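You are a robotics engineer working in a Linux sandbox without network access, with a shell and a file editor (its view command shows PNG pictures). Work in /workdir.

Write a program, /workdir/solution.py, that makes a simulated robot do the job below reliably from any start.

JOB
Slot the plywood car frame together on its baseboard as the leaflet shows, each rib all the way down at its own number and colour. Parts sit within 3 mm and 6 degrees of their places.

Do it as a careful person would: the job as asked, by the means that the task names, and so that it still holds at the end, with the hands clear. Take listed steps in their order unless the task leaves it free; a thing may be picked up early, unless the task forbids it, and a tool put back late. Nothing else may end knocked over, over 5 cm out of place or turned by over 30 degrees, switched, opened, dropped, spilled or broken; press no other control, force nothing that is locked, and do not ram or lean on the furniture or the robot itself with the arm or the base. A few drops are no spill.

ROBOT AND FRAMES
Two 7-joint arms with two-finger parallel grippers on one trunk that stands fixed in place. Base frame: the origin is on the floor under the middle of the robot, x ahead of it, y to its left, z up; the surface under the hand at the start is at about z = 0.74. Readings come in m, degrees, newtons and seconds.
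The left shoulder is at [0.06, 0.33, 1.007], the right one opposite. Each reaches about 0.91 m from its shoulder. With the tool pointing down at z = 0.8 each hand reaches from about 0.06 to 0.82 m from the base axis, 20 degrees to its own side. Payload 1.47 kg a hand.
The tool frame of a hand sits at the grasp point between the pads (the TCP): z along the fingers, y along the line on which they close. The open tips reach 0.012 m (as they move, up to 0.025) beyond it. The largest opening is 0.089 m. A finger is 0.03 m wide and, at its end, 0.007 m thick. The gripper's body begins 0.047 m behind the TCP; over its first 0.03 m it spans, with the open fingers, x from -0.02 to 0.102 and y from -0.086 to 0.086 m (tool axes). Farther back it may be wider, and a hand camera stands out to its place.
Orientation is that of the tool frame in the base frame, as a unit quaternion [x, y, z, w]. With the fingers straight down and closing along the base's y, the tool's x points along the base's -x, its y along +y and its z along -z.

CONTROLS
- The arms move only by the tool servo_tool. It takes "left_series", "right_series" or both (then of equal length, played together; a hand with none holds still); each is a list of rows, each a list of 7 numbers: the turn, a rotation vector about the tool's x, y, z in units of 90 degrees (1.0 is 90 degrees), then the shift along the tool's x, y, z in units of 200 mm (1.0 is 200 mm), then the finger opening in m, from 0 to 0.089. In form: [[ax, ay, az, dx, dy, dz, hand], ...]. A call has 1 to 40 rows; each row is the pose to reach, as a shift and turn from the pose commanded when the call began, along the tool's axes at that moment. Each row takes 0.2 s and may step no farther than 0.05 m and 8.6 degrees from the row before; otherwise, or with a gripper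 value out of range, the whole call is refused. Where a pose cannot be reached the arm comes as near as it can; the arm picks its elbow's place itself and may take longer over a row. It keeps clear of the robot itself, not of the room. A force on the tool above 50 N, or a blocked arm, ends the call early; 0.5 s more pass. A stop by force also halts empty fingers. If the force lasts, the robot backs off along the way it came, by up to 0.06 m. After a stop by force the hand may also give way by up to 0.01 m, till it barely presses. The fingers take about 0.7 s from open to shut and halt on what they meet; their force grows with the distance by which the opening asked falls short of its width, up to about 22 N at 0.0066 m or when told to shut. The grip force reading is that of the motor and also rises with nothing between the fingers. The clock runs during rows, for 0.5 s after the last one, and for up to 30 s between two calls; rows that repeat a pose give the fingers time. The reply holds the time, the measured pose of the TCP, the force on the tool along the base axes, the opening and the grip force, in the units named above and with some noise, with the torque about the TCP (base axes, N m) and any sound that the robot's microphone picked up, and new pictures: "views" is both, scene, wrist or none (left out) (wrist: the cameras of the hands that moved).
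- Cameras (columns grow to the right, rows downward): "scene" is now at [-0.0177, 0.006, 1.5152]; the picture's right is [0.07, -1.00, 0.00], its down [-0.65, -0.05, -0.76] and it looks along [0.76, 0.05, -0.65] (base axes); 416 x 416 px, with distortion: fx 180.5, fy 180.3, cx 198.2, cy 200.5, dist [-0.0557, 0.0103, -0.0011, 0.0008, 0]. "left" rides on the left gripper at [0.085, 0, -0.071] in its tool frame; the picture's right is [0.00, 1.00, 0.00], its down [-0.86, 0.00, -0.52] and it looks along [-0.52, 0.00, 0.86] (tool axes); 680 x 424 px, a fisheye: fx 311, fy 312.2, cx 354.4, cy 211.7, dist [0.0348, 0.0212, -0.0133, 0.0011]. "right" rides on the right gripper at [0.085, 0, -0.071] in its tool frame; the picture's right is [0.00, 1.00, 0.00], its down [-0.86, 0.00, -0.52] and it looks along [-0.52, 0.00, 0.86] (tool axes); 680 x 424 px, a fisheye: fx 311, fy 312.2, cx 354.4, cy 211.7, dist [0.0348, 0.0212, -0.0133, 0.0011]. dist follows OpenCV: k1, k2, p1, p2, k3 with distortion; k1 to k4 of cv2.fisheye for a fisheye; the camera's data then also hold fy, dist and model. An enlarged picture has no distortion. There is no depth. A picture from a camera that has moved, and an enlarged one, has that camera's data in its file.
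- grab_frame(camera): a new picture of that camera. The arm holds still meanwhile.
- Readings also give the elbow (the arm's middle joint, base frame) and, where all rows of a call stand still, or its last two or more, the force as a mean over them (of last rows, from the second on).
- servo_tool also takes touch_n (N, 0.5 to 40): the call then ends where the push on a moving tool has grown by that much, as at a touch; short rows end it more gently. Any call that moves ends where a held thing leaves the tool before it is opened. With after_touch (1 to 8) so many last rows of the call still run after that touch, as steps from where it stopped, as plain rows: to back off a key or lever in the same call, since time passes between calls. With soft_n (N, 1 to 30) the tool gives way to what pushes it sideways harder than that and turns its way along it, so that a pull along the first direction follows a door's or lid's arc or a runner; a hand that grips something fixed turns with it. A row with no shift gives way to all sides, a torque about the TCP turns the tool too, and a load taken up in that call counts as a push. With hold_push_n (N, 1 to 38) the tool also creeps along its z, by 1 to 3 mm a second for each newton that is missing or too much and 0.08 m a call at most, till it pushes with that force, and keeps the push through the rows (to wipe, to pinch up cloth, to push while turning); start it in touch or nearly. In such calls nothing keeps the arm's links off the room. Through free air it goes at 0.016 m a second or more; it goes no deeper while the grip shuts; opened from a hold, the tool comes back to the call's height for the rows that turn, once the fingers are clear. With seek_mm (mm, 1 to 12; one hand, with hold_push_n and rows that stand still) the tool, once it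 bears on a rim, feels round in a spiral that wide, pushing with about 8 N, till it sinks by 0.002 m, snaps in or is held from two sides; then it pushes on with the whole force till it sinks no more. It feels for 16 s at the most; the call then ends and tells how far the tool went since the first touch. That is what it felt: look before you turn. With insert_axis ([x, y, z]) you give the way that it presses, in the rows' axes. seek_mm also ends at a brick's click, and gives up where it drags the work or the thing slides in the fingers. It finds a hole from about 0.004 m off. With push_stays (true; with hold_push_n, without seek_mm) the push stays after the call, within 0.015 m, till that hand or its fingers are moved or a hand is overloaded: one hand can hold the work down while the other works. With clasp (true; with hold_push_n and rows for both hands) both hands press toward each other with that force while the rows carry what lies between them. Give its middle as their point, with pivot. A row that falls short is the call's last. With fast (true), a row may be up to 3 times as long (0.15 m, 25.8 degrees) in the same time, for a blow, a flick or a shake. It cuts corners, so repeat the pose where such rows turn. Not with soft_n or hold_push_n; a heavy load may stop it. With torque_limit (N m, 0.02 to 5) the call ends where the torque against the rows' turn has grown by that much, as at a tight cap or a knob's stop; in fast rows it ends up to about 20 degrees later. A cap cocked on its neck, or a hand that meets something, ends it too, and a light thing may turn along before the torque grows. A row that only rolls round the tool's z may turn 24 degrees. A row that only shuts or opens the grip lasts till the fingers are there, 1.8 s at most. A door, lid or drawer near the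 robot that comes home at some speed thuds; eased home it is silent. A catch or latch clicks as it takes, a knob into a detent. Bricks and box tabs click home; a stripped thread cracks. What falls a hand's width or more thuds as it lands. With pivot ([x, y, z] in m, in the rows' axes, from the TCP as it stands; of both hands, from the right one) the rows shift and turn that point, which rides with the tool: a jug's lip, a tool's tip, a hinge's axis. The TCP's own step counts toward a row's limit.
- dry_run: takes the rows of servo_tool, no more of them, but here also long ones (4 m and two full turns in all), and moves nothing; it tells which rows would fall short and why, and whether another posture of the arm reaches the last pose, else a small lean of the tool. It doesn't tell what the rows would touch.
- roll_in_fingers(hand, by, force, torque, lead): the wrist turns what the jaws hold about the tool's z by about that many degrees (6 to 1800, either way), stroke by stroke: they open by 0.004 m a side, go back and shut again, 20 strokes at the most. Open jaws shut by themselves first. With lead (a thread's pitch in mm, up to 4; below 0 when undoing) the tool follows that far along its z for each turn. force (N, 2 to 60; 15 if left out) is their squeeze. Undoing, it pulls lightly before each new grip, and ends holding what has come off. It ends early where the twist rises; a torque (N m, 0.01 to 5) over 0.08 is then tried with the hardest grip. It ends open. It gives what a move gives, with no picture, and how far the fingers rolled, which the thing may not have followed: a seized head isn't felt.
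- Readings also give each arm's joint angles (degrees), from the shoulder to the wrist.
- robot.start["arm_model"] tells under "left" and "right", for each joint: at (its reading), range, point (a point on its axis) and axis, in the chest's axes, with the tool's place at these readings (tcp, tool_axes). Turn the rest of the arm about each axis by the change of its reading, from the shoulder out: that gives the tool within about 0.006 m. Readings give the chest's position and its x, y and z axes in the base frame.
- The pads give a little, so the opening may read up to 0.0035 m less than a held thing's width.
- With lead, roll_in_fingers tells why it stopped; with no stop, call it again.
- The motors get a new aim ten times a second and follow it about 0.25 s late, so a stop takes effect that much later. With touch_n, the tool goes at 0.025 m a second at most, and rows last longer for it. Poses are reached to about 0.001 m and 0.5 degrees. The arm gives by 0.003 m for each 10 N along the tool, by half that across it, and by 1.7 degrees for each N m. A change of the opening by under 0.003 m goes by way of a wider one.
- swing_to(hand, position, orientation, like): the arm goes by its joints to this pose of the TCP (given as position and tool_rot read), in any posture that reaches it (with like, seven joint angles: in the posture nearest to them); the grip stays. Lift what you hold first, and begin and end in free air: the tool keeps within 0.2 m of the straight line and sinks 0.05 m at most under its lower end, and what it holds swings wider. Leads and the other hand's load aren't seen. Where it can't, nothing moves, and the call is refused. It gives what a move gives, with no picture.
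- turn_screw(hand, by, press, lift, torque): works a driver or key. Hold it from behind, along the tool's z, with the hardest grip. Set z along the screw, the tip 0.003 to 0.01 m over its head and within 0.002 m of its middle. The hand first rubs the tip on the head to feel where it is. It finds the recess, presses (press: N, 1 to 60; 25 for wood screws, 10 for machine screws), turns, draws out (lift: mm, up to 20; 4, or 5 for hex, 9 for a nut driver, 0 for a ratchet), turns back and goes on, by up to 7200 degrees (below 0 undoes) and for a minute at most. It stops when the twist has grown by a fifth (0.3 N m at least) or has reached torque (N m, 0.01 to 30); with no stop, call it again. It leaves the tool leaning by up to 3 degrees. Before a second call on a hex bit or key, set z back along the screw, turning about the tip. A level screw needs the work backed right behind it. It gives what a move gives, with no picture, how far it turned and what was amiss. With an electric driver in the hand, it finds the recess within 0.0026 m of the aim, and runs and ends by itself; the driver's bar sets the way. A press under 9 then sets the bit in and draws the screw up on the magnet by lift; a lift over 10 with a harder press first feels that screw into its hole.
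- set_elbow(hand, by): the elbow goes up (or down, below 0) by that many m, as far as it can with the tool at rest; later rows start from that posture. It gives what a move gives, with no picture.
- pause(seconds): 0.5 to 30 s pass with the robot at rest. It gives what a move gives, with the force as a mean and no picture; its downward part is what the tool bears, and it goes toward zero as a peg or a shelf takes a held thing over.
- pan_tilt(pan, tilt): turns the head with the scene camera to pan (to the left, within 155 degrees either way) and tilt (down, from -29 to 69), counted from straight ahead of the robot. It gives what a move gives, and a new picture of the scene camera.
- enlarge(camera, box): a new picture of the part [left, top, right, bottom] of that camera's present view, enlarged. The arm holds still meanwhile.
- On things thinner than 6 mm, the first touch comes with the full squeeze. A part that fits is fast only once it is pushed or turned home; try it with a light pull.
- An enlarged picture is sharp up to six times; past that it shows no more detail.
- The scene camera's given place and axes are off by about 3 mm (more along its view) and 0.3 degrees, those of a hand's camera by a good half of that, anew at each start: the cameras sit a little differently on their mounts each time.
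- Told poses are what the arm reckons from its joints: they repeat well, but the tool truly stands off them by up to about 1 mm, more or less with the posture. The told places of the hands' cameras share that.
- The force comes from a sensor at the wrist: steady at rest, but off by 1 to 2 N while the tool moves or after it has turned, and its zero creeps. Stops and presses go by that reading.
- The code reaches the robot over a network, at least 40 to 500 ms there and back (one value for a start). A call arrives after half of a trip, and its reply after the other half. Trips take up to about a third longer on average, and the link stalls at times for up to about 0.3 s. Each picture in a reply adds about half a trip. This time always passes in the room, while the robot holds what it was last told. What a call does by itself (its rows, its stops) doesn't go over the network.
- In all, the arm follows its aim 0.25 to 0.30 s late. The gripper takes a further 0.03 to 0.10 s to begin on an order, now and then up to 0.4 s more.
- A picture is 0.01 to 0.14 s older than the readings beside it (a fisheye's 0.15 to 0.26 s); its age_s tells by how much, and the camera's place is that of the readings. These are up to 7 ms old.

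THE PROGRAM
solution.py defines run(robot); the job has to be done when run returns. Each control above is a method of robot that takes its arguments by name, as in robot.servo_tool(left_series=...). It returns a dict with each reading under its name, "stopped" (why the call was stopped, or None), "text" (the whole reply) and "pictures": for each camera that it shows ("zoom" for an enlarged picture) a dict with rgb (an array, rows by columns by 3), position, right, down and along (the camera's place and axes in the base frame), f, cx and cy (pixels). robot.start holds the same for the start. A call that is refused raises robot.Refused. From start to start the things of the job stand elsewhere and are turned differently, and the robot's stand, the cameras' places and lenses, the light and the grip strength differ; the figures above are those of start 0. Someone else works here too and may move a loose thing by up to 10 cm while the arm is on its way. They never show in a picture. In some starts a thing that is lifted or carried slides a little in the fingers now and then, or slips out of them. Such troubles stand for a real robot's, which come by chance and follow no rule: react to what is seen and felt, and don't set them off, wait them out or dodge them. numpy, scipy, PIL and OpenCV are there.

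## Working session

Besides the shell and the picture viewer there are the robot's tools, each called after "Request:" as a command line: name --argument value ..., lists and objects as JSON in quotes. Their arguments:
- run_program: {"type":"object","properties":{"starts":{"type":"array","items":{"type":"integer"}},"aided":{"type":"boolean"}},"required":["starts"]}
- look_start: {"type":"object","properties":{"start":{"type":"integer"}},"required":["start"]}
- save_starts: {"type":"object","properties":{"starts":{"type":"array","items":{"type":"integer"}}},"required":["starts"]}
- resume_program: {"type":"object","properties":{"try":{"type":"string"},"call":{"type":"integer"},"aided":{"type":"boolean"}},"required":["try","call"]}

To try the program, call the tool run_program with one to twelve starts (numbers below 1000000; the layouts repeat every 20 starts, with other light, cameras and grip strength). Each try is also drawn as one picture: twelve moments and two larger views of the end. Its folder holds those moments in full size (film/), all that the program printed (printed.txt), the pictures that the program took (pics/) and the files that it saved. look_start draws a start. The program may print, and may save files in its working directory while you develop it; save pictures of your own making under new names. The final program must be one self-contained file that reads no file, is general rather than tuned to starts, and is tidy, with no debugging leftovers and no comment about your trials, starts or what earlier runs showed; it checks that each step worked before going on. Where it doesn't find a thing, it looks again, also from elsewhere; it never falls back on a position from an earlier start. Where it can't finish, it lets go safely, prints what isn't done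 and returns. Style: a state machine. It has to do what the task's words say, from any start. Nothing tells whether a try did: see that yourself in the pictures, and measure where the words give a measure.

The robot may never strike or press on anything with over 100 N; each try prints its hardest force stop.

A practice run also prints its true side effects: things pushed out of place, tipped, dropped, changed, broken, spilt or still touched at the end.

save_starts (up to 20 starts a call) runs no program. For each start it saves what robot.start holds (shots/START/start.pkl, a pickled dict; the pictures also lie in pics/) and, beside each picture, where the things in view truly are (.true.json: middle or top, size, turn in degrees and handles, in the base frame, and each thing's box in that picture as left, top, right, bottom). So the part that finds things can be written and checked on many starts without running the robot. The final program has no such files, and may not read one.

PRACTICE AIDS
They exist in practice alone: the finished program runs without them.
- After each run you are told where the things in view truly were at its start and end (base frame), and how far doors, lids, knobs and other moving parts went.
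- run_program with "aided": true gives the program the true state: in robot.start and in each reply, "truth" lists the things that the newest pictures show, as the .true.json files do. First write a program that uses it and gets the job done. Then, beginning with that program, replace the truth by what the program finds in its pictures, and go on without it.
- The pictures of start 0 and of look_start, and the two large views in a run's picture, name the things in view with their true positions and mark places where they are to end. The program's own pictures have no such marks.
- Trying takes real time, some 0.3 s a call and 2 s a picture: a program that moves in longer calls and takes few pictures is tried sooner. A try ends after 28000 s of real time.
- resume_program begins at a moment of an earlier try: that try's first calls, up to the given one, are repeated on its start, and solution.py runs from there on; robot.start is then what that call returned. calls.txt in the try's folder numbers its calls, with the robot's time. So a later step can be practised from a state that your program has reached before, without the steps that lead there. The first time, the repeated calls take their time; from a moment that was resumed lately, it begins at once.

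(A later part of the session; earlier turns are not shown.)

```bash
cd /workdir && cat src/job.py
```

```text
# ---------------------------------------------------------------- the job

class Job:
    """The state machine. Each state is a method that returns the next state."""

    def __init__(self, robot):
        self.robot = robot
        self.arms = [Arm(robot, "left"), Arm(robot, "right")]
        self.head = robot.start["pictures"]["scene"]
        self.head_camera = Camera(self.head)
        self.board = Body(baseboard())
        self.holders = []
        self.todo, self.done = kit_parts(), []
        self.grip = self.relay = self.taken_from = None
        self.holding = False
        self.failed = []  # tool poses at which the part in work could not be taken
        self.found_in = []  # the views in which it was last found
        self.shoved = np.zeros(3)  # the way that it was last pushed
        self.tries = 0  # for the part in work
        self.misses = 0  # at seating it
        self.shoves = 0

    def run(self):
        state = self.survey
        while state is not None:
            try:
                state = state()
            except (Trouble, self.robot.Refused) as trouble:
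                print(f"Trouble: {trouble}.")
                state = self.recover
            except Stuck as reason:
                self.give_up(reason)
                state = None

    # ------------------------------------------------------------ states

    def survey(self):
        """Finds the baseboard, checks the cameras' mounts against it, and finds the parts."""
        pictures = self.robot.start["pictures"]
        views = [View(pictures[arm.side], arm.camera) for arm in self.arms] + [View(self.head, self.head_camera)]
        if (self.tries or not self.find_board(views)) and not self.find_board(self.look_everywhere()):
            raise Stuck("the baseboard was not found")
        for arm in self.arms:
            arm.kinematics.middle = self.board.pose[1, 3]
            self.park(arm)
        views = []
        for arm in self.arms:
            views += self.calibrate(arm)
        likely = []
        for part in self.todo:  # rough poses of all come first, since the parts hide one another
            poses = standing_poses(part.shape, MAT_TOP, views)
            likely.append(guesses(part, poses, views, self.bodies, (6, 2, 0), (0, 0, 2)))
            part.pose = next(iter(likely[-1]), None)
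        for part, poses in zip(self.todo, likely):
            if not find(part, poses, views, self.bodies, (2, 1, 0.5), (0.1, 0.1, 0.6)):
                part.pose = None
        first, second = self.todo[:2]
        if first.pose is not None and second.pose is not None and first.pose[1, 3] < second.pose[1, 3]:
            first.pose, second.pose = second.pose, first.pose
        view = self.look_from_head(0.45)
        fit([view], self.bodies, [Loose(view.camera, (3, 3, 4), 0.3)], self.bodies, (10, 8, 6, 4, 3, 2))
        self.head_camera = view.camera
        for part in (part for part in self.todo if part.pose is not None):
            part.home = part.pose
            self.holders += [Body(block(*HOLDER_MM), part.pose @ pose(ALONG * x)) for x in part.holders]
        return self.locate

    def locate(self):
        """Measures the next part from beside it and from over it."""
        part = self.part
        self.count_try()
        if part.pose is None:
            return self.search
        arm = self.plan_grasp()
        if arm is None:
            return self.shove
        self.failed.append(part.pose @ self.grip.entry)
        over = self.over(self.failed[-1])
        views, self.found_in = self.found_in, []
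        for place in (self.beside(over), over):
            arm.travel(place, self.grip.opening)
            views.append(self.look(arm))
        self.failed.pop()
        expected, sunk = part.pose, MAT_TOP - part.lowest(part.pose)
        if abs(sunk) < 5 * MM and part.pose[2, 2] > 0.99:
            poses = level(*expected[:2, 3], MAT_TOP, yaw_of(expected)), raised(expected, sunk)
            share = settle_best(part, poses, views[-2:], self.bodies, (3, 3, 0.1), (3, 0.4, 1.5))
            part.home = part.pose if share > GOOD_FIT else part.home
        else:
            share = fit(views, [part], [Loose(part, 4, 4, part.shape.middle)], self.bodies, FAR)[0]
        if share < GOOD_FIT or wrong_colour(part, views, self.bodies):
            part.pose = expected
            return self.search
        return self.verify if part.is_seated(self.board) else self.grasp

    def search(self):
        """Looks for a part that was moved or has fallen: first where it last was, then everywhere."""
        part = self.part
        for views in self.ever_wider_looks():
            if self.find_part(part, views):
                self.found_in = views
                self.measure_neighbours(views)
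                return self.locate
        raise Stuck(f"the {part.name} was not found")

    def shove(self):
        """Pushes a part that no hand can get at into the open."""
        shove = Planner(self).shove(self.shoved)
        if shove is None and self.shoves >= MOST_SHOVES:
            raise Stuck(f"no hand can get at the {self.part.name}")
        if shove is None:
            self.shoves = MOST_SHOVES
            return self.locate
        self.shoves += 1
        arm, start, end = shove
        self.failed.append(start)
        self.take_turn(arm).travel(at_height(start, LOOK_HEIGHT), 0.0)
        if not arm.feel([(start, FEEL_STRIDE)], LIGHT_TOUCH):
            arm.feel([(end, FEEL_STRIDE)], FIRM_TOUCH)
            self.shoved = unit(end[:3, 3] - start[:3, 3])
            arm.move(between(arm.aim, start, 0.1), stride=LIFT_STRIDE)
        arm.move(at_height(arm.aim, LOOK_HEIGHT), stride=LIFT_STRIDE)
        return self.search

    def grasp(self):
        part, arm = self.part, self.arm
        if self.plan_grasp() is not arm:
            return self.locate
        self.failed.append(part.pose @ self.grip.entry)
        arm.travel(self.over(self.failed[-1]), self.grip.opening)
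        self.take(arm, self.grip)
        self.holding, self.taken_from = True, part.pose
        if self.relay is None:
            self.failed.pop()
        return self.straighten if part.is_seated(self.board) else self.lift

    def lift(self):
        """Draws the part out and lifts it straight up."""
        out = backed_off(self.arm.aim, 14 * MM)
        self.arm.move(out, raised(self.part.over_all(out, self.grip), -LIFT_SLACK), self.carrying(out),
                      stride=LIFT_STRIDE)
        self.check_held()
        return self.inspect if self.grip.is_scoop and self.relay is None else self.carry

    def inspect(self):
        """Shows the held part's face to the head, to measure how it sits in the fingers."""
        self.convey(Planner(self).showing(self.arm, self.grip, View(self.head, self.head_camera)))
        self.measure_aloft([self.arm])
        return self.carry

    def carry(self):
        if self.relay is not None:
            self.convey(self.relay.meeting @ self.grip.tool)
            return self.hand_over
        self.convey(self.carrying(self.seated_tool()))
        return self.align

    def hand_over(self):
        """Passes the part to the other hand, which takes it by its crown."""
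        part, giver = self.part, self.arm
        meeting, taker, grip, turn = self.relay
        self.check_held()
        try:
            taker.move(taker.within_reach(at_height(taker.aim, MID_AIR_HEIGHT)), opening=OPEN_TO_TAKE_OVER)
            taker.swing(backed_off(meeting @ turn @ grip.tool, 0.1))
            self.measure_aloft(self.arms)
            part.pose = part.pose @ turn
            self.take(taker, grip)
            self.arm, self.grip, self.relay = taker, grip, None
        finally:
            self.idle.grip(OPEN_WIDE if self.idle is giver else OPEN_TO_TAKE_OVER)
            self.idle.move(backed_off(self.idle.aim, 0.1), stride=LIFT_STRIDE)
            self.park(self.idle)
        return self.carry

    def align(self):
        """Measures the held part against the frame and brings it over its slots."""
        part, arm = self.part, self.arm
        for _ in range(4):
            self.check_held()
            views = [self.look(arm), self.look_from_head()]
            if not self.measure_frame(views):
                return self.follow_board
            self.measure_held(views, (0,), (1.2, 0.6, 4), (0.1, 0.8, 0.1), NEAR)
            hover = self.entering_tool(part.entry + HOVER)
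            distance, angle = gap(arm.pose, hover)
            arm.move(at_height(hover, max(hover[2, 3], arm.aim[2, 3])), hover, stride=LIFT_STRIDE)
            if distance < 6 * MM and angle < 1.5:
                return self.insert
        raise Trouble(f"the {part.name} did not come to rest over its slots")

    def follow_board(self):
        """Finds the baseboard anew, with the part held high."""
        arm = self.arm
        self.count_try()
        views = [self.look_from_head(0.45)]
        high = self.carrying(arm.aim)
        for place in (high, self.beside(high)):
            arm.move(place, stride=CARRY_STRIDE)
            views.append(self.look(arm))
        if not self.find_board(views) and not self.find_board(views + [self.look(self.idle)]):
            raise Stuck("the baseboard was not found again")
        self.park(self.idle)
        return self.carry

    def insert(self):
        """Pushes the part down till it bears on something; if that is too early, draws it out again."""
        part, arm = self.part, self.arm
        home, hover = self.seated_tool(), arm.aim
        stops = self.entering_tool(0.75 * part.catch), home, raised(home, -6 * MM)
        arm.feel([(stop, PUSH_STRIDE) for stop in stops], PUSHES[self.misses][0])
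        self.check_held()
        if arm.pose[2, 3] - home[2, 3] < 0.55 * part.catch:
            return self.release
        arm.move(hover, stride=LIFT_STRIDE)
        raise Trouble(f"the {part.name} did not go into its slots")

    def straighten(self):
        """Shifts the seated rib along itself, which draws the side profiles upright."""
        arm = self.arm
        for _ in range(5):
            if not self.measure_frame([self.look(arm)]) or abs(self.profile_offset()[0]) < MOST_LEAN / 3:
                break
            arm.feel([(moved(arm.aim, -0.5 * self.profile_offset()[0] * self.board.pose[:3, 0]), PUSH_STRIDE)],
                     LIGHT_TOUCH)
        return self.release

    def release(self):
        self.let_go()
        self.part.pose = self.board.pose @ self.part.seat
        return self.verify

    def verify(self):
        """Looks whether the part is all the way down in its place, and the frame upright."""
        part, arm = self.part, self.arm
        arm.travel(self.beside(at_height(arm.aim, max(arm.aim[2, 3], LOOK_HEIGHT))))
        views = [self.look(arm), self.look_from_head()]
        if not self.measure_frame(views) or settle(part, views, self.bodies, (2, 2, 3), (2, 1.5, 1)) < GOOD_FIT:
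            self.count_try()
            return self.search
        if not part.is_seated(self.board):
            self.misses = min(self.misses + 1, len(PUSHES) - 1)
            return self.locate
        if isinstance(part, Rib) and abs(self.profile_offset()[0]) > MOST_LEAN and self.tries < MOST_TRIES / 2:
            self.count_try()
            return self.grasp
        print(f"The {part.name} is in its place.")
        self.done.append(Seated(self.todo.pop(0), self.board))
        self.tries, self.misses, self.shoves, self.failed, self.shoved = 0, 0, 0, [], np.zeros(3)
        return self.locate if self.todo else self.finish

    def recover(self):
        """After a step that failed: goes on with a part that is still held, or looks for it."""
        self.count_try()
        arm = self.arm
        if not self.holders or not self.todo:
            return self.survey if self.todo else self.finish
        arm.grip(arm.opening)
        if self.holding and arm.width > PLY / 2:
            self.misses = (self.misses + 1) % len(PUSHES)
            if not self.misses:
                return self.put_back
            return self.inspect if self.relay is None else self.carry
        if self.holding:
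            self.part.pose = at_height(arm.pose @ inv(self.grip.tool), MAT_TOP)
        self.let_go()
        return self.search

    def put_back(self):
        """Returns the held part to where it came from, so that it can be taken anew."""
        upright = self.relay is None and self.part.home is not None
        down = (self.part.home if upright else self.taken_from) @ self.grip.tool
        self.convey(self.carrying(down))
        self.arm.feel([(raised(self.part.over_all(down, self.grip), -LIFT_SLACK), FEEL_STRIDE), (down, FEEL_STRIDE)],
                      LIGHT_TOUCH)
        self.let_go()
        self.part.pose = down @ inv(self.grip.tool)
        return self.search

    def finish(self):
        for arm in self.arms:
            self.park(arm)
        print("The frame is complete.")

    def give_up(self, reason):
        """Puts a held part back where it came from, takes the hands away and tells what is left."""
        try:
            if self.holding:
                self.put_back()
            for arm in self.arms if self.board.pose is not None else ():
                self.park(arm)
        except (Trouble, self.robot.Refused) as trouble:
            print(f"Trouble: {trouble}.")
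        left = ", ".join(part.name for part in self.todo) or "nothing"
        print(f"Not finished, because {reason}. Not in place: {left}.")

    # ------------------------------------------------------------ bookkeeping

    @property
    def part(self):
        return self.todo[0]

    @property
    def idle(self):
        return self.arms[self.arm is self.arms[0]]

    @property
    def bodies(self):
        return [body for body in [self.board] + self.done + self.todo if body.pose is not None]

    @property
    def profiles(self):
        return [body for body in self.done if isinstance(body.part, Profile)]

    @property
    def middle(self):
        """The baseboard's middle, or the middle of the arms' reach while that is not known."""
        return (0.5, 0.0) if self.board.pose is None else self.board.pose[:2, 3]

    @property
    def mat(self):
        places = np.array([holder.pose[:2, 3] for holder in self.holders])
        return Body(block(*MAT_MM), level(np.median(places[:, 0]), places[:, 1].mean(), MAT_TOP, yaw_of(self.board.pose)))

    @property
    def mid_air(self):
        x, y = self.middle
        return np.array([x + 0.1 - self.part.shape.high[0], y, MID_AIR_HEIGHT])

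    def levelled_board(self):
        return level(*self.board.pose[:2, 3], BOARD_TOP, yaw_of(self.board.pose))

    def profile_offset(self, height=HALF_PROFILE):
        return np.mean([profile.offset(UP * height) for profile in self.profiles], axis=0)

    def count_try(self):
        self.tries += 1
        if self.tries > MOST_TRIES:
            raise Stuck("too many tries have failed")

    def check_held(self):
        if self.arm.width < PLY / 2:
            raise Trouble(f"the {self.part.name} has slipped out of the fingers")

    # ------------------------------------------------------------ looking

    def look(self, arm):
        """A picture from that hand, once it has come to rest."""
        arm.read(self.robot.pause(seconds=0.5))
        picture = self.robot.grab_frame(camera=arm.side)["pictures"][arm.side]
        return View(picture, arm.camera, arm.hand() + self.arms[arm is self.arms[0]].bodies())

    def look_from_head(self, reach=0.27, middle=None):
        """An enlarged picture from the head that shows that much all round a point, or round the frame's middle."""
        whole = View(self.head, self.head_camera)
        if middle is None:
            middle = self.board.pose[:3, 3] + UP * 0.04
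        half = reach * self.head["f"] / np.linalg.norm(middle - whole.pose[:3, 3])
        u, v = np.clip(whole.project(middle[None])[0], half, np.array(whole.rgb.shape[1::-1]) - half)
        box = [int(side) for side in (u - half, v - half, u + half, v + half)]
        picture = self.robot.enlarge(camera="scene", box=box)["pictures"]["zoom"]
        return View(picture, copy.copy(self.head_camera), self.arms[0].bodies() + self.arms[1].bodies())

    def look_from(self, arm, x, y, yaw_deg):
        """A picture from over that place. The yaw is that of the left hand, and mirrored for the right."""
        arm.travel(arm.within_reach(pointing_down((x, y, SWING_HEIGHT), yaw_deg * arm.outward)))
        return self.look(arm)

    def look_round(self, arm, middle, outlooks):
        """Pictures from the outlooks round that point."""
        self.take_turn(arm)
        return [self.look_from(arm, middle[0] + dx, middle[1] + dy * arm.outward, yaw) for dx, dy, yaw in outlooks]

    def look_everywhere(self):
        """Pictures of the whole table, from each hand in turn."""
        return [view for arm in self.arms for view in self.look_round(arm, self.middle, TABLE_OUTLOOKS)]

    def ever_wider_looks(self):
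        """Sets of pictures: from round the place where the part last was, from farther out, and of everything."""
        if self.part.pose is not None:
            place = self.part.pose[:2, 3]
            arm = self.arms_by_side(place[1])[0]
            near = self.look_round(arm, place, NEAR_OUTLOOKS)
            yield near
            yield near[:2] + self.look_round(arm, place, WIDE_OUTLOOKS)
        yield self.look_everywhere()

    def calibrate(self, arm):
        """Fits a hand camera's mount and white to the baseboard, seen from three sides. Returns the views."""
        views = self.look_round(arm, self.middle, BOARD_OUTLOOKS)
        self.park(arm)
        self.board.pose = self.levelled_board()
        loose = [Loose(self.board, (10, 10, 0.5), (0.05, 0.05, 2)), Loose(arm.camera, (1.8, 1.8, 2.8), 0.2)]
        if fit(views, [self.board], loose, [self.board], FAR)[0] < GOOD_FIT:
            raise Trouble("the baseboard is not where it was")
        points = apply(self.board.pose, [(x, station, 0.0) for x in (-0.055, 0.0, 0.06) for station in STATIONS])
        arm.camera.white = np.median(np.vstack([view.sample(view.project(points)[None])[0][view.sees(points, [])]
                                                for view in views]), axis=0)
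        return views

    def find_board(self, views):
        poses = standing_poses(self.board.shape, BOARD_TOP, views)
        poses = guesses(self.board, poses, views, self.done, (5, 5, 0), (0, 0, 2))
        return find(self.board, poses, views, self.done, (3, 3, 0.5), (0.1, 0.1, 1.1))

    def find_part(self, part, views):
        """Looks for the part in any pose."""
        views = [view.without([body for body in self.bodies[1:] if body is not part]) for view in views]
        shape, spreads = part.shape, ((3, 2.5, 2.5), (3, 3, 3), FAR)
        poses = np.vstack([guesses(part, poses, views, self.bodies, (25 * shape.high[0] / 0.3, 4, 4), (6, 6, 6), 3)
                           for poses in (standing_poses(shape, MAT_TOP, views), *fallen_poses(shape, views))])
        poses = np.vstack([poses @ flip for flip in part.flips])
        poses = unlike(shape, poses[np.argsort(-likeness(shape, poses, views))], 48)
        if not find(part, poses, views, self.bodies, *spreads):
            return False
        if isinstance(part, Profile):  # its slots also fit when it is taken to be one slot farther on
            poses = [part.pose @ flip @ pose(ALONG * x) for flip in part.flips[:2] for x in (0.0, PITCH, -PITCH)]
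            find(part, poses, views, self.bodies, *spreads)
        fit(views, [part], [Loose(part, 6, 6, shape.middle)], self.bodies, FAR)
        return True

    def measure_neighbours(self, views):
        """Corrects the parts that wait near the part in work, which it may have tipped or knocked over."""
        for other in self.todo[1:]:
            if other.pose is not None and other.distance(self.part.skin).min() < 0.06:
                poses = [other.pose @ pose(turn=ALONG * math.radians(tip)) for tip in (0, 4, -4, 8, -8)]
                if not find(other, poses, views, self.bodies, (1, 0.7, 0.3), (1, 0.3, 0.5)):
                    self.find_part(other, views)

    def measure_frame(self, views):
        """Corrects the baseboard and the profiles from a hand's view, and with them the place of the head's."""
        if self.holding:
            self.part.pose = self.arm.pose @ inv(self.grip.tool)
        expected = self.board.pose = self.levelled_board()
        if settle(self.board, views[:1], self.bodies, (2.5, 2.5, 0.4), (0.03, 0.03, 0.7)) < GOOD_FIT:
            self.board.pose = expected
            return False
        for profile in self.profiles:
            profile.on_board = profile.part.seat
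            settle(profile, views[:1], self.bodies, (0.8, 0.2, 0.4), (1.5, 0.03, 0.05), about_foot=True)
        for view in views[1:]:
            fit([view], [self.board] + self.done, [Loose(view.camera, 2, 0.15)], self.bodies)
        return True

    def measure_aloft(self, arms):
        """Corrects the grip on a part in mid-air, from the head and from those hands."""
        shape = self.part.shape
        middle = apply(self.arm.pose @ inv(self.grip.tool), shape.middle)
        views = [self.look(arm) for arm in arms] + [self.look_from_head(shape.high[0] + 0.06, middle)]
        spreads = ((3, 0.8, 3), (0.5, 3, 0.5)) if self.grip.width == PLY else ((3, 3, 3), (4, 4, 4))
        self.measure_held(views, (0, 8, -8, 16, -16, 28, -28, 42, -42), *spreads, FAR)

    def measure_held(self, views, swivels_deg, *spreads):
        """Corrects the grip from pictures of the held part, which may have swivelled that far between the pads."""
        part, arm = self.part, self.arm
        self.check_held()
        poses = [arm.pose @ pose(turn=ACROSS * swivel) @ inv(self.grip.tool) for swivel in np.radians(swivels_deg)]
        if settle_best(part, poses, views, self.bodies, *spreads) < GOOD_FIT:
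            raise Trouble(f"the {part.name} is not in the fingers as expected")
        self.grip.tool = inv(part.pose) @ arm.pose

    # ------------------------------------------------------------ moving

    def arms_by_side(self, y):
        return self.arms if y > self.board.pose[1, 3] else self.arms[::-1]

    def take_turn(self, arm):
        """Gives the work to that arm, with the other out of its way."""
        if arm is not self.arm:
            self.park(self.arm)
            self.arm = arm
        return arm

    def rest(self, arm):
        """Where the hand waits, out of the other's way."""
        x, y = self.middle
        return arm.within_reach(pointing_down((max(x - 0.02, 0.5), y + 0.35 * arm.outward, SWING_HEIGHT), 0))

    def park(self, arm):
        arm.travel(self.rest(arm))

    def over(self, tool):
        """The pose over everything from which the hand comes down to that tool pose."""
        back = backed_off(tool, 0.06)
        return self.arm.within_reach(at_height(back, max(back[2, 3], LOOK_HEIGHT)))

    def beside(self, tool):
        """A pose from which the camera sees the face of a part that lies under that tool pose."""
        way = unit(tool[:3, 1] * (1.0, 1.0, 0.0))
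        return self.arm.within_reach(moved(tool, way * math.copysign(0.07, way @ (self.arm.shoulder - tool[:3, 3]))))

    def carrying(self, tool):
        return self.arm.within_reach(self.part.over_all(tool, self.grip))

    def aloft(self, tool):
        """The tool pose, moved to where the held part has room to turn."""
        x, y = tool[:2, 3]
        return self.arm.within_reach(placed(tool, (min(x, self.mid_air[0]), y, MID_AIR_HEIGHT)))

    def seated_tool(self):
        """The tool's pose with the held part in its place. A rib follows the slots in the profiles."""
        shift = np.zeros(3)
        if isinstance(self.part, Rib):
            shift[1] = self.profile_offset()[1]
        return self.board.pose @ pose(shift) @ self.part.seat @ self.grip.tool

    def entering_tool(self, height):
        """The tool's pose with the held part that high over its place. A rib follows profiles that lean."""
        shift = PUSHES[self.misses][1]
        if isinstance(self.part, Rib):
            shift += self.profile_offset(SLOT_FLOOR)[0]
        return moved(self.seated_tool(), self.board.pose[:3, 0] * shift + UP * height)

    def convey(self, target):
        """Takes the held part over everything to that tool pose; a wide turn is made in mid-air."""
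        arm = self.arm
        up = arm.aim if arm.aim[2, 3] > self.part.over_all(arm.aim, self.grip)[2, 3] - MM else self.carrying(arm.aim)
        if gap(up, target)[1] > 40:
            arm.move(up, self.aloft(up), stride=CARRY_STRIDE)
            arm.swing(self.aloft(target))
            up = arm.aim
        arm.move(up, target, stride=CARRY_STRIDE)

    def take(self, arm, grip):
        """Comes down on the part and closes the fingers on it."""
        part = self.part
        tool = part.pose @ grip.entry
        touched = arm.feel([(backed_off(tool, 0.04), FEEL_STRIDE), (tool, FEEL_STRIDE)], LIGHT_TOUCH)
        if touched and gap(arm.pose, tool)[0] > max(3 * MM, grip.depth - 15 * MM):
            raise Trouble(f"the hand met something on its way to the {part.name}")
        arm.grip(0.0)
        widest = grip.opening - 3 * MM if grip.is_scoop else 2 * MM + 1.1 * grip.width
        if not 0.9 * grip.width - 2 * MM < arm.width < widest:
            raise Trouble(f"the fingers did not close on the {part.name}")
        off = inv(tool) @ arm.pose  # the pads draw the part into their middle, but don't shift it along them
        grip.tool = grip.tool @ pose(off[:3, 3] * (1.0, 0.0, 1.0), turn_of(off) * ACROSS)

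    def let_go(self):
        arm = self.arm
        arm.grip(max(arm.opening, OPEN_TO_RELEASE, self.grip.opening if self.grip else 0.0))
        self.holding = False
        if arm.aim[2, 3] < LOOK_HEIGHT:
            back = backed_off(arm.aim, 0.04)
            arm.move(back, at_height(back, max(back[2, 3], LOOK_HEIGHT)), stride=CARRY_STRIDE)

    def plan_grasp(self):
        """Chooses the arm and the grip for the part as it stands or lies. Returns the arm, or None."""
        part, plan = self.part, Planner(self).plan(SURE + DOUBTFUL if self.shoves >= MOST_SHOVES else SURE)
        if plan is None:
            return None
        arm, part.pose, self.grip, self.relay = plan
        return self.take_turn(arm)


def run(robot):
    Job(robot).run()
```

```bash
cd /workdir && cat src/grips.py
```

```text
# ---------------------------------------------------------------- choosing a grip

class Grip:
    """A way to hold a part.

    tool is the tool's pose in the part's frame, width the part's width between the pads and depth how far the
    fingers reach over it. entry is the tool's pose when the fingers begin to close from the opening.
    """

    def __init__(self, tool, width, depth):
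        self.tool = self.entry = tool
        self.width, self.depth, self.is_scoop = width, depth, False
        self.opening = min(8 * MM + 1.16 * width, OPEN_WIDE)

    def scooping(self, angle):
        """This grip, entered with the tool tipped about the part's edge, so that one finger gets under that edge."""
        if not angle:
            return self
        grip, side = copy.copy(self), np.sign(angle)
        edge = pose((0.0, side * PLY / 2, fingertip(PLY) - self.depth))
        grip.is_scoop = True
        grip.opening = (PLY + self.depth * abs(math.sin(angle))) / math.cos(angle) + 2 * SCOOP_GAP
        grip.entry = (self.tool @ edge @ pose(turn=-angle * ALONG) @ inv(edge)
                      @ pose(ACROSS * side * (PLY / 2 + SCOOP_GAP - grip.opening / 2)))
        return grip


def face_grips(shape, bearing_deg, offset, yaw_deg, lean_deg=0.0):
    """Grips on the faces, the deepest first, from that side of the shape (0 is its crown) and off its middle."""
    frame = pose(shape.middle, ACROSS * math.radians(bearing_deg))
    skin = apply(inv(frame), shape.skin)
    top = skin[np.abs(skin[:, 0] - offset) < (13 * MM if bearing_deg else 8 * MM), 2]
    if not len(top):
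        return []
    return [Grip(frame @ pointing_down((offset, 0.0, top.max() + fingertip(PLY) - depth), yaw_deg, lean_deg), PLY, depth)
            for depth in np.arange(29.5, 5.0, -1.0) * MM]


@lru_cache
def pinches(shape):
    """The places where the pads can clamp a shape by its rim, the surest first: (middle, way across, width)."""
    facets = [(spread(a, b, MM), normal) for a, b, _, normal in shape.sides()]
    points = np.vstack([points for points, _ in facets])
    normals = np.vstack([np.tile(normal, (len(points), 1)) for points, normal in facets])
    found = []
    for angle, shift in product(np.radians(np.arange(-90, 90, 5)), np.arange(-0.12, 0.12, 4 * MM)):
        way, side = pose(turn=ACROSS * angle)[:3, :3].T[[2, 0]]
        under = np.abs((points - shape.middle) @ side - shift) < 16 * MM
        heights = (points[under] - shape.middle) @ way
        if not under.any() or not 40 * MM < np.ptp(heights) < OPEN_WIDE - 8 * MM:
            continue
        high, low = heights > heights.max() - 0.4 * MM, heights < heights.min() + 0.4 * MM
        lines = unit(points[under][high, None] - points[under][low])
        square = np.minimum((lines * normals[under][high, None]).sum(2), -(lines * normals[under][low]).sum(2))
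        slant = math.degrees(math.acos(min(square.max(), 1.0)))
        if slant < STEEPEST_PINCH:
            middle = shape.middle + side * shift + way * (heights.max() + heights.min()) / 2
            found.append((slant + 200 * abs(shift) + 500 * np.ptp(heights), middle, way, np.ptp(heights)))
    return [pinch[1:] for pinch in sorted(found, key=lambda pinch: pinch[0])]


def rim_grips(shape, up):
    """Grips across the rim of a shape that lies on a face. Each is a list, the deepest first."""
    down = -ACROSS * np.sign(up[1])
    for (middle, way, width), sense in product(pinches(shape), (1, -1)):
        tool = pose(middle)
        tool[:3, :3] = np.column_stack([np.cross(sense * way, down), sense * way, down])
        yield [Grip(tool @ pose(UP * (depth - PLY / 2 - fingertip(width))), width, depth)
               for depth in np.arange(14, 3, -1) * MM]


# How a part goes from one hand to the other: its pose in mid-air, the arm that takes it, that arm's grip,
# and the turn from the part's frame to the frame in which that grip is given.
Relay = namedtuple("Relay", "meeting taker grip turn")

# How a part is taken: by which arm, from which pose, in which grip, and the relay if it has to change hands.
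Plan = namedtuple("Plan", "arm place grip relay")

# Which way a part is pushed, how far, and its pose after that.
Slide = namedtuple("Slide", "way distance place")


class Planner:
    """Finds out how a part can get from where it is to its seat."""

    def __init__(self, job):
        self.part, self.board, self.mid_air, self.failed = job.part, job.board, job.mid_air, job.failed
        self.arms = job.arms_by_side(self.part.pose[1, 3])
        self.obstacles = [body for body in job.bodies if body is not self.part] + job.holders + [job.mat]
        self.resting = [arm.bodies_at(job.rest(arm), arm.opening) for arm in self.arms]
        self.seat = self.board.pose @ self.part.seat

    def plan(self, approaches):
        """A plan with the first of the approaches that allows one, or None."""
        for approach in approaches:
            plan = None if approach.scoop is None else self.direct(approach)
            plan = plan or self.relayed(self.takes(self.part.pose, approach))
            if plan:
                return plan
        return None

    def direct(self, approach):
        """A plan in which one hand takes the part, best by its crown, and seats it, or None."""
        places = self.part.ways_round(self.board)
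        for place, arm in product(places, self.arms):
            for grip in self.crown_grips(arm, range(-30, 51, 5), approach, place):
                return Plan(arm, place, grip, None)
        for place in places:
            for grip in self.takes(place, approach, seated=True):
                for arm in self.arms:
                    if all(self.reaches(arm, tool, grip, 0.0) for tool in (place @ grip.entry, self.seat @ grip.tool)):
                        return Plan(arm, place, grip, None)
        return None

    def relayed(self, grips):
        """A plan in which one hand takes the part in one of the grips and passes it on, or None."""
        place = self.part.pose
        for given in grips:
            hand = hand_at(given.tool, given.opening)
            for giver, taker in (self.arms, self.arms[::-1]):
                if not self.reaches(giver, place @ given.entry, given, 0.0):
                    continue
                for taken, turn in product(self.takeovers[taker], self.part.turns):
                    if apart(hand, hand_at(turn @ taken.tool, OPEN_TO_TAKE_OVER), 6 * MM):
                        meeting = self.meeting(giver, given.tool, taker, turn @ taken.tool)
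                        if meeting is not None:
                            return Plan(giver, place, given, Relay(meeting, taker, taken, turn))
        return None

    def shove(self, before):
        """How closed fingers can push the part into the open: (arm, the tool's first pose, its last), or None.

        Pushing it back against the way before comes last.
        """
        ways = [level(0.0, 0.0, 0.0, yaw_of(self.part.pose) + quarter * math.pi / 2)[:3, 0] for quarter in range(4)]
        for back in (False, True):
            slides = [slide for way in ways if (way @ before < -0.5) == back for slide in self.slides(way)]
            freeing = (slide for slide in sorted(slides, key=lambda slide: abs(slide.distance - 52 * MM))
                       if self.is_free(slide.place))
            for way, distance, _ in chain(freeing, sorted(slides, key=lambda slide: -slide.distance)):
                for start, arm in product(self.pushers(way, distance), self.arms):
                    end = moved(start, way * (distance + SHOVE_RUN_UP))
                    if self.gets_to(arm, start, end, at_height(start, LOOK_HEIGHT), at_height(end, LOOK_HEIGHT)):
                        return arm, start, end
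        return None

    def slides(self, way):
        """The places to which the part has room to slide that way. One that lies on a slope rides up it."""
        place = self.part.pose
        normal = place[:3, 1]
        rise = max(-way @ normal / normal[2], 0.0) if abs(normal[2]) > 0.8 else 0.0
        for distance in np.arange(10, 81, 10) * MM:
            after = moved(place, (way + UP * rise) * distance)
            if self.overlap(after) > self.overlap(place) + 3:
                return
            if distance > 25 * MM and self.stray(after) < self.stray(place) + 10 * MM:
                yield Slide(way, distance, after)

    def is_free(self, place):
        """Whether the part at that place could be taken in a sure grip, with depth to spare."""
        return any(any(self.takes(place, approach._replace(depth=approach.depth + 2 * MM))) for approach in SURE)

    def overlap(self, place):
        """With how many points the part at that place and the things round it reach into one another."""
        part = Body(self.part.shape, raised(place, 2 * MM))
        return sum((part.distance(other.skin) < -MM).sum() + (other.distance(part.skin) < -MM).sum()
                   for other in self.obstacles)

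    def stray(self, place):
        """How far the part at that place is outside the area in which the hands work at ease."""
        off = apply(place, self.part.shape.middle) - self.board.pose[:3, 3] - ALONG * 0.05
        return np.maximum(np.abs(off[:2]) - (0.09, 0.41), 0.0).sum()

    def pushers(self, way, distance):
        """The tool poses from which closed fingers have room to push the part that way; the lowest first."""
        part = self.part
        frame = level(*apply(part.pose, part.shape.middle)[:2], 0.0, math.atan2(way[1], way[0]))
        skin = apply(inv(frame), part.skin)
        tips = max(part.lowest(part.pose), TABLE_TOP) + np.arange(1, 45, 3.6) * MM
        for tip, lean, side, yaw in product(tips, np.radians([0, 30]), sorted(np.arange(-24, 25, 2) * MM, key=abs),
                                            (90, -90, 0, 180)):
            along, across = np.array((7, 15) if yaw % 180 else (15, 7)) * MM  # half the fingertips' size
            ahead = skin[(np.abs(skin[:, 1] - side) < across - 3 * MM) & (skin[:, 2] > tip + 3 * MM), 0]
            if len(ahead) > 8:
                start = (frame @ pose((ahead.min() - along - SHOVE_RUN_UP, side, tip + along * math.sin(lean)),
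                                      -lean * ACROSS) @ pointing_down(UP * fingertip(0.0), yaw))
                path = [moved(start, way * run) for run in np.linspace(distance + SHOVE_RUN_UP, 0.0, 10)]
                path += [raised(end, height * MM) for end in (path[0], start) for height in (15, 30, 50)]
                if (not self.tried_in_vain(start) and apart(hand_at(start, 0.0), [part], 2 * MM)
                        and all(self.has_room(tool, 0.0, MM) for tool in path)):
                    yield start

    @cached_property
    def takeovers(self):
        return {arm: list(self.crown_grips(arm, range(-20, 41, 10), Approach(0, 9 * MM))) for arm in self.arms}

    def crown_grips(self, arm, leans, approach, place=None):
        """The grips on the crown in which the arm can seat the part, and take it from the place if one is given.

        The most central and upright come first.
        """
        yaw = 0 if self.seat[:3, 0] @ (self.seat[:3, 3] - arm.shoulder) > 0 else 180
        choices = product(np.array([0, 12, -12, 24, -24, 32, -32]) * MM, leans, SPARE_REACH)
        grips = {}
        for offset, lean, spare in sorted(choices, key=lambda c: abs(c[1]) + (2 * abs(c[0]) - 0.8 * c[2]) / MM):
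            if (offset, lean) not in grips:
                grips[offset, lean] = self.deepest(
                    face_grips(self.part.shape, 0, offset, yaw, lean), approach, place, seated=True)
            grip = grips[offset, lean]
            if (grip is not None and self.reaches(arm, self.seat @ grip.tool, grip, spare)
                    and (place is None or self.reaches(arm, place @ grip.entry, grip, spare))):
                grips[offset, lean] = None
                yield grip

    def takes(self, place, approach, seated=False):
        """The grips that have room with the part at that place, on its faces or on its rim."""
        shape, up = self.part.shape, place[2, :3]
        if approach.scoop is None:
            choices = rim_grips(shape, up) if abs(up[1]) > 0.7 else ()
        else:
            sides = product(range(-165, 181, 15), np.array([0, 15, -15, 30, -30, 45, -45, 55, -55]) * MM, (0, 180))
            choices = sorted(filter(None, (face_grips(shape, *side) for side in sides)), key=lambda grips: (
                200 * np.linalg.norm(grips[0].tool[:3, 3] - shape.middle) + 10 * up @ grips[0].tool[:3, 2]))
        return filter(None, (self.deepest(grips, approach, place, seated) for grips in choices))

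    def deepest(self, grips, approach, place, seated):
        """The first of the grips that has room at the place and in the seat, if the shallowest has."""
        def usable(grip):
            return (not seated or self.can_seat(grip)) and (place is None or self.can_enter(place, grip))

        grips = [grip for grip in grips if approach.depth <= grip.depth]
        if grips and approach.scoop:
            angle = math.copysign(math.radians(approach.scoop), -(place @ grips[0].tool)[2, 1])
            grips = [grip.scooping(angle) for grip in grips if grip.depth < DEEPEST_SCOOP]
            if math.degrees(math.acos(abs((place @ grips[0].entry)[2, 1]))) > approach.slope:
                return None
        return next(filter(usable, grips)) if grips and usable(grips[-1]) else None

    def can_seat(self, grip):
        """Whether the hand has room to seat the part and let go of it, with its camera looking down on the frame."""
        tool = self.seat @ grip.tool
        lean = math.degrees(math.atan2(tool[2, 0], -tool[2, 2]))
        return SEATING_LEANS[0] < lean < SEATING_LEANS[1] and self.has_room(tool, OPEN_TO_RELEASE - MM)

    def can_enter(self, place, grip):
        """Whether the hand has room to come to the part at that place and to close, in a way not tried in vain."""
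        tool = place @ grip.entry
        return (tool[2, 2] < -math.cos(math.radians(MOST_TILT)) and not self.tried_in_vain(tool)
                and all(self.has_room(backed_off(tool, back * MM), grip.opening) for back in (0, 20, 45))
                and (grip.width == PLY or self.has_room(tool, grip.width))
                and apart(hand_at(tool, grip.opening), [Body(self.part.shape, place)], MM))

    def tried_in_vain(self, tool):
        return sum(np.less(gap(tool, tried), (20 * MM, 20)).all() for tried in self.failed) > 1

    def has_room(self, tool, opening, margin=2 * MM):
        wrist, hand = tool[:3, 3] - 0.25 * tool[:3, 2], hand_at(tool, opening)
        return (wrist[0] < self.board.pose[0, 3] + WRIST_ROOM
                and all(body.skin[:, 2].min() > TABLE_TOP - 0.6 * MM for body in hand)
                and apart(hand, self.obstacles, margin))

    def reaches(self, arm, tool, grip, spare):
        return self.gets_to(arm, tool, arm.farther(self.part.over_all(tool, grip), spare), backed_off(tool, 0.05))

    def gets_to(self, arm, *tools):
        """Whether the arm reaches the tool poses, clear of the other arm at rest."""
        other = self.resting[arm is self.arms[0]]
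        return all(bodies and apart(bodies, other, 25 * MM) for bodies in (arm.bodies_at(tool, PLY) for tool in tools))

    def showing(self, arm, grip, head):
        """The tool pose in mid-air at which that view shows most of the held part's face."""
        choices = []
        for nearer, yaw in product((0.0, 0.07, 0.14), np.radians([0, 45, -45, 70, -70, 90, -90])):
            tool = pose(self.mid_air - ALONG * nearer, UP * yaw) @ placed(self.seat @ grip.tool, np.zeros(3))
            if self.gets_to(arm, tool):
                seen = head.sees(apply(tool @ inv(grip.tool), self.part.shape.skin), arm.bodies_at(tool, PLY)).mean()
                choices.append((seen * abs(unit(head.pose[:3, 3] - tool[:3, 3]) @ tool[:3, 1]) - nearer, tool))
        if not choices:
            raise Trouble(f"the {self.part.name} cannot be shown to the head")
        return max(choices, key=lambda choice: choice[0])[1]

    def meeting(self, giver, given, taker, taken):
        """A pose of the part in mid-air that both tools reach, each from its own side, or None."""
        across = unit(taken[:3, 2] - given[:3, 2]) * giver.outward
        up = -taken[:3, 2] - given[:3, 2] + 0.01 * given[:3, 0]
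        along = unit(np.cross(across, up))
        square = np.eye(4)
        square[:3, :3] = along, across, np.cross(along, across)
        square = square @ pose(-(given[:3, 3] + taken[:3, 3]) / 2)
        for nearer, yaw, pitch in product((0.0, 0.07), np.radians([0, 25, -25, 50, -50]), np.radians([0, -25, 25])):
            place = pose(self.mid_air - ALONG * nearer, UP * yaw) @ pose(turn=ACROSS * pitch) @ square
            ours, theirs = ([arm.bodies_at(backed_off(place @ tool, back), OPEN_TO_TAKE_OVER) for back in (0.0, 0.1)]
                            for arm, tool in ((giver, given), (taker, taken)))
            if all(ours + theirs) and all(apart(ours[a], theirs[b], 5 * MM) for a, b in ((0, 0), (0, 1), (1, 0))):
                return place
        return None
```

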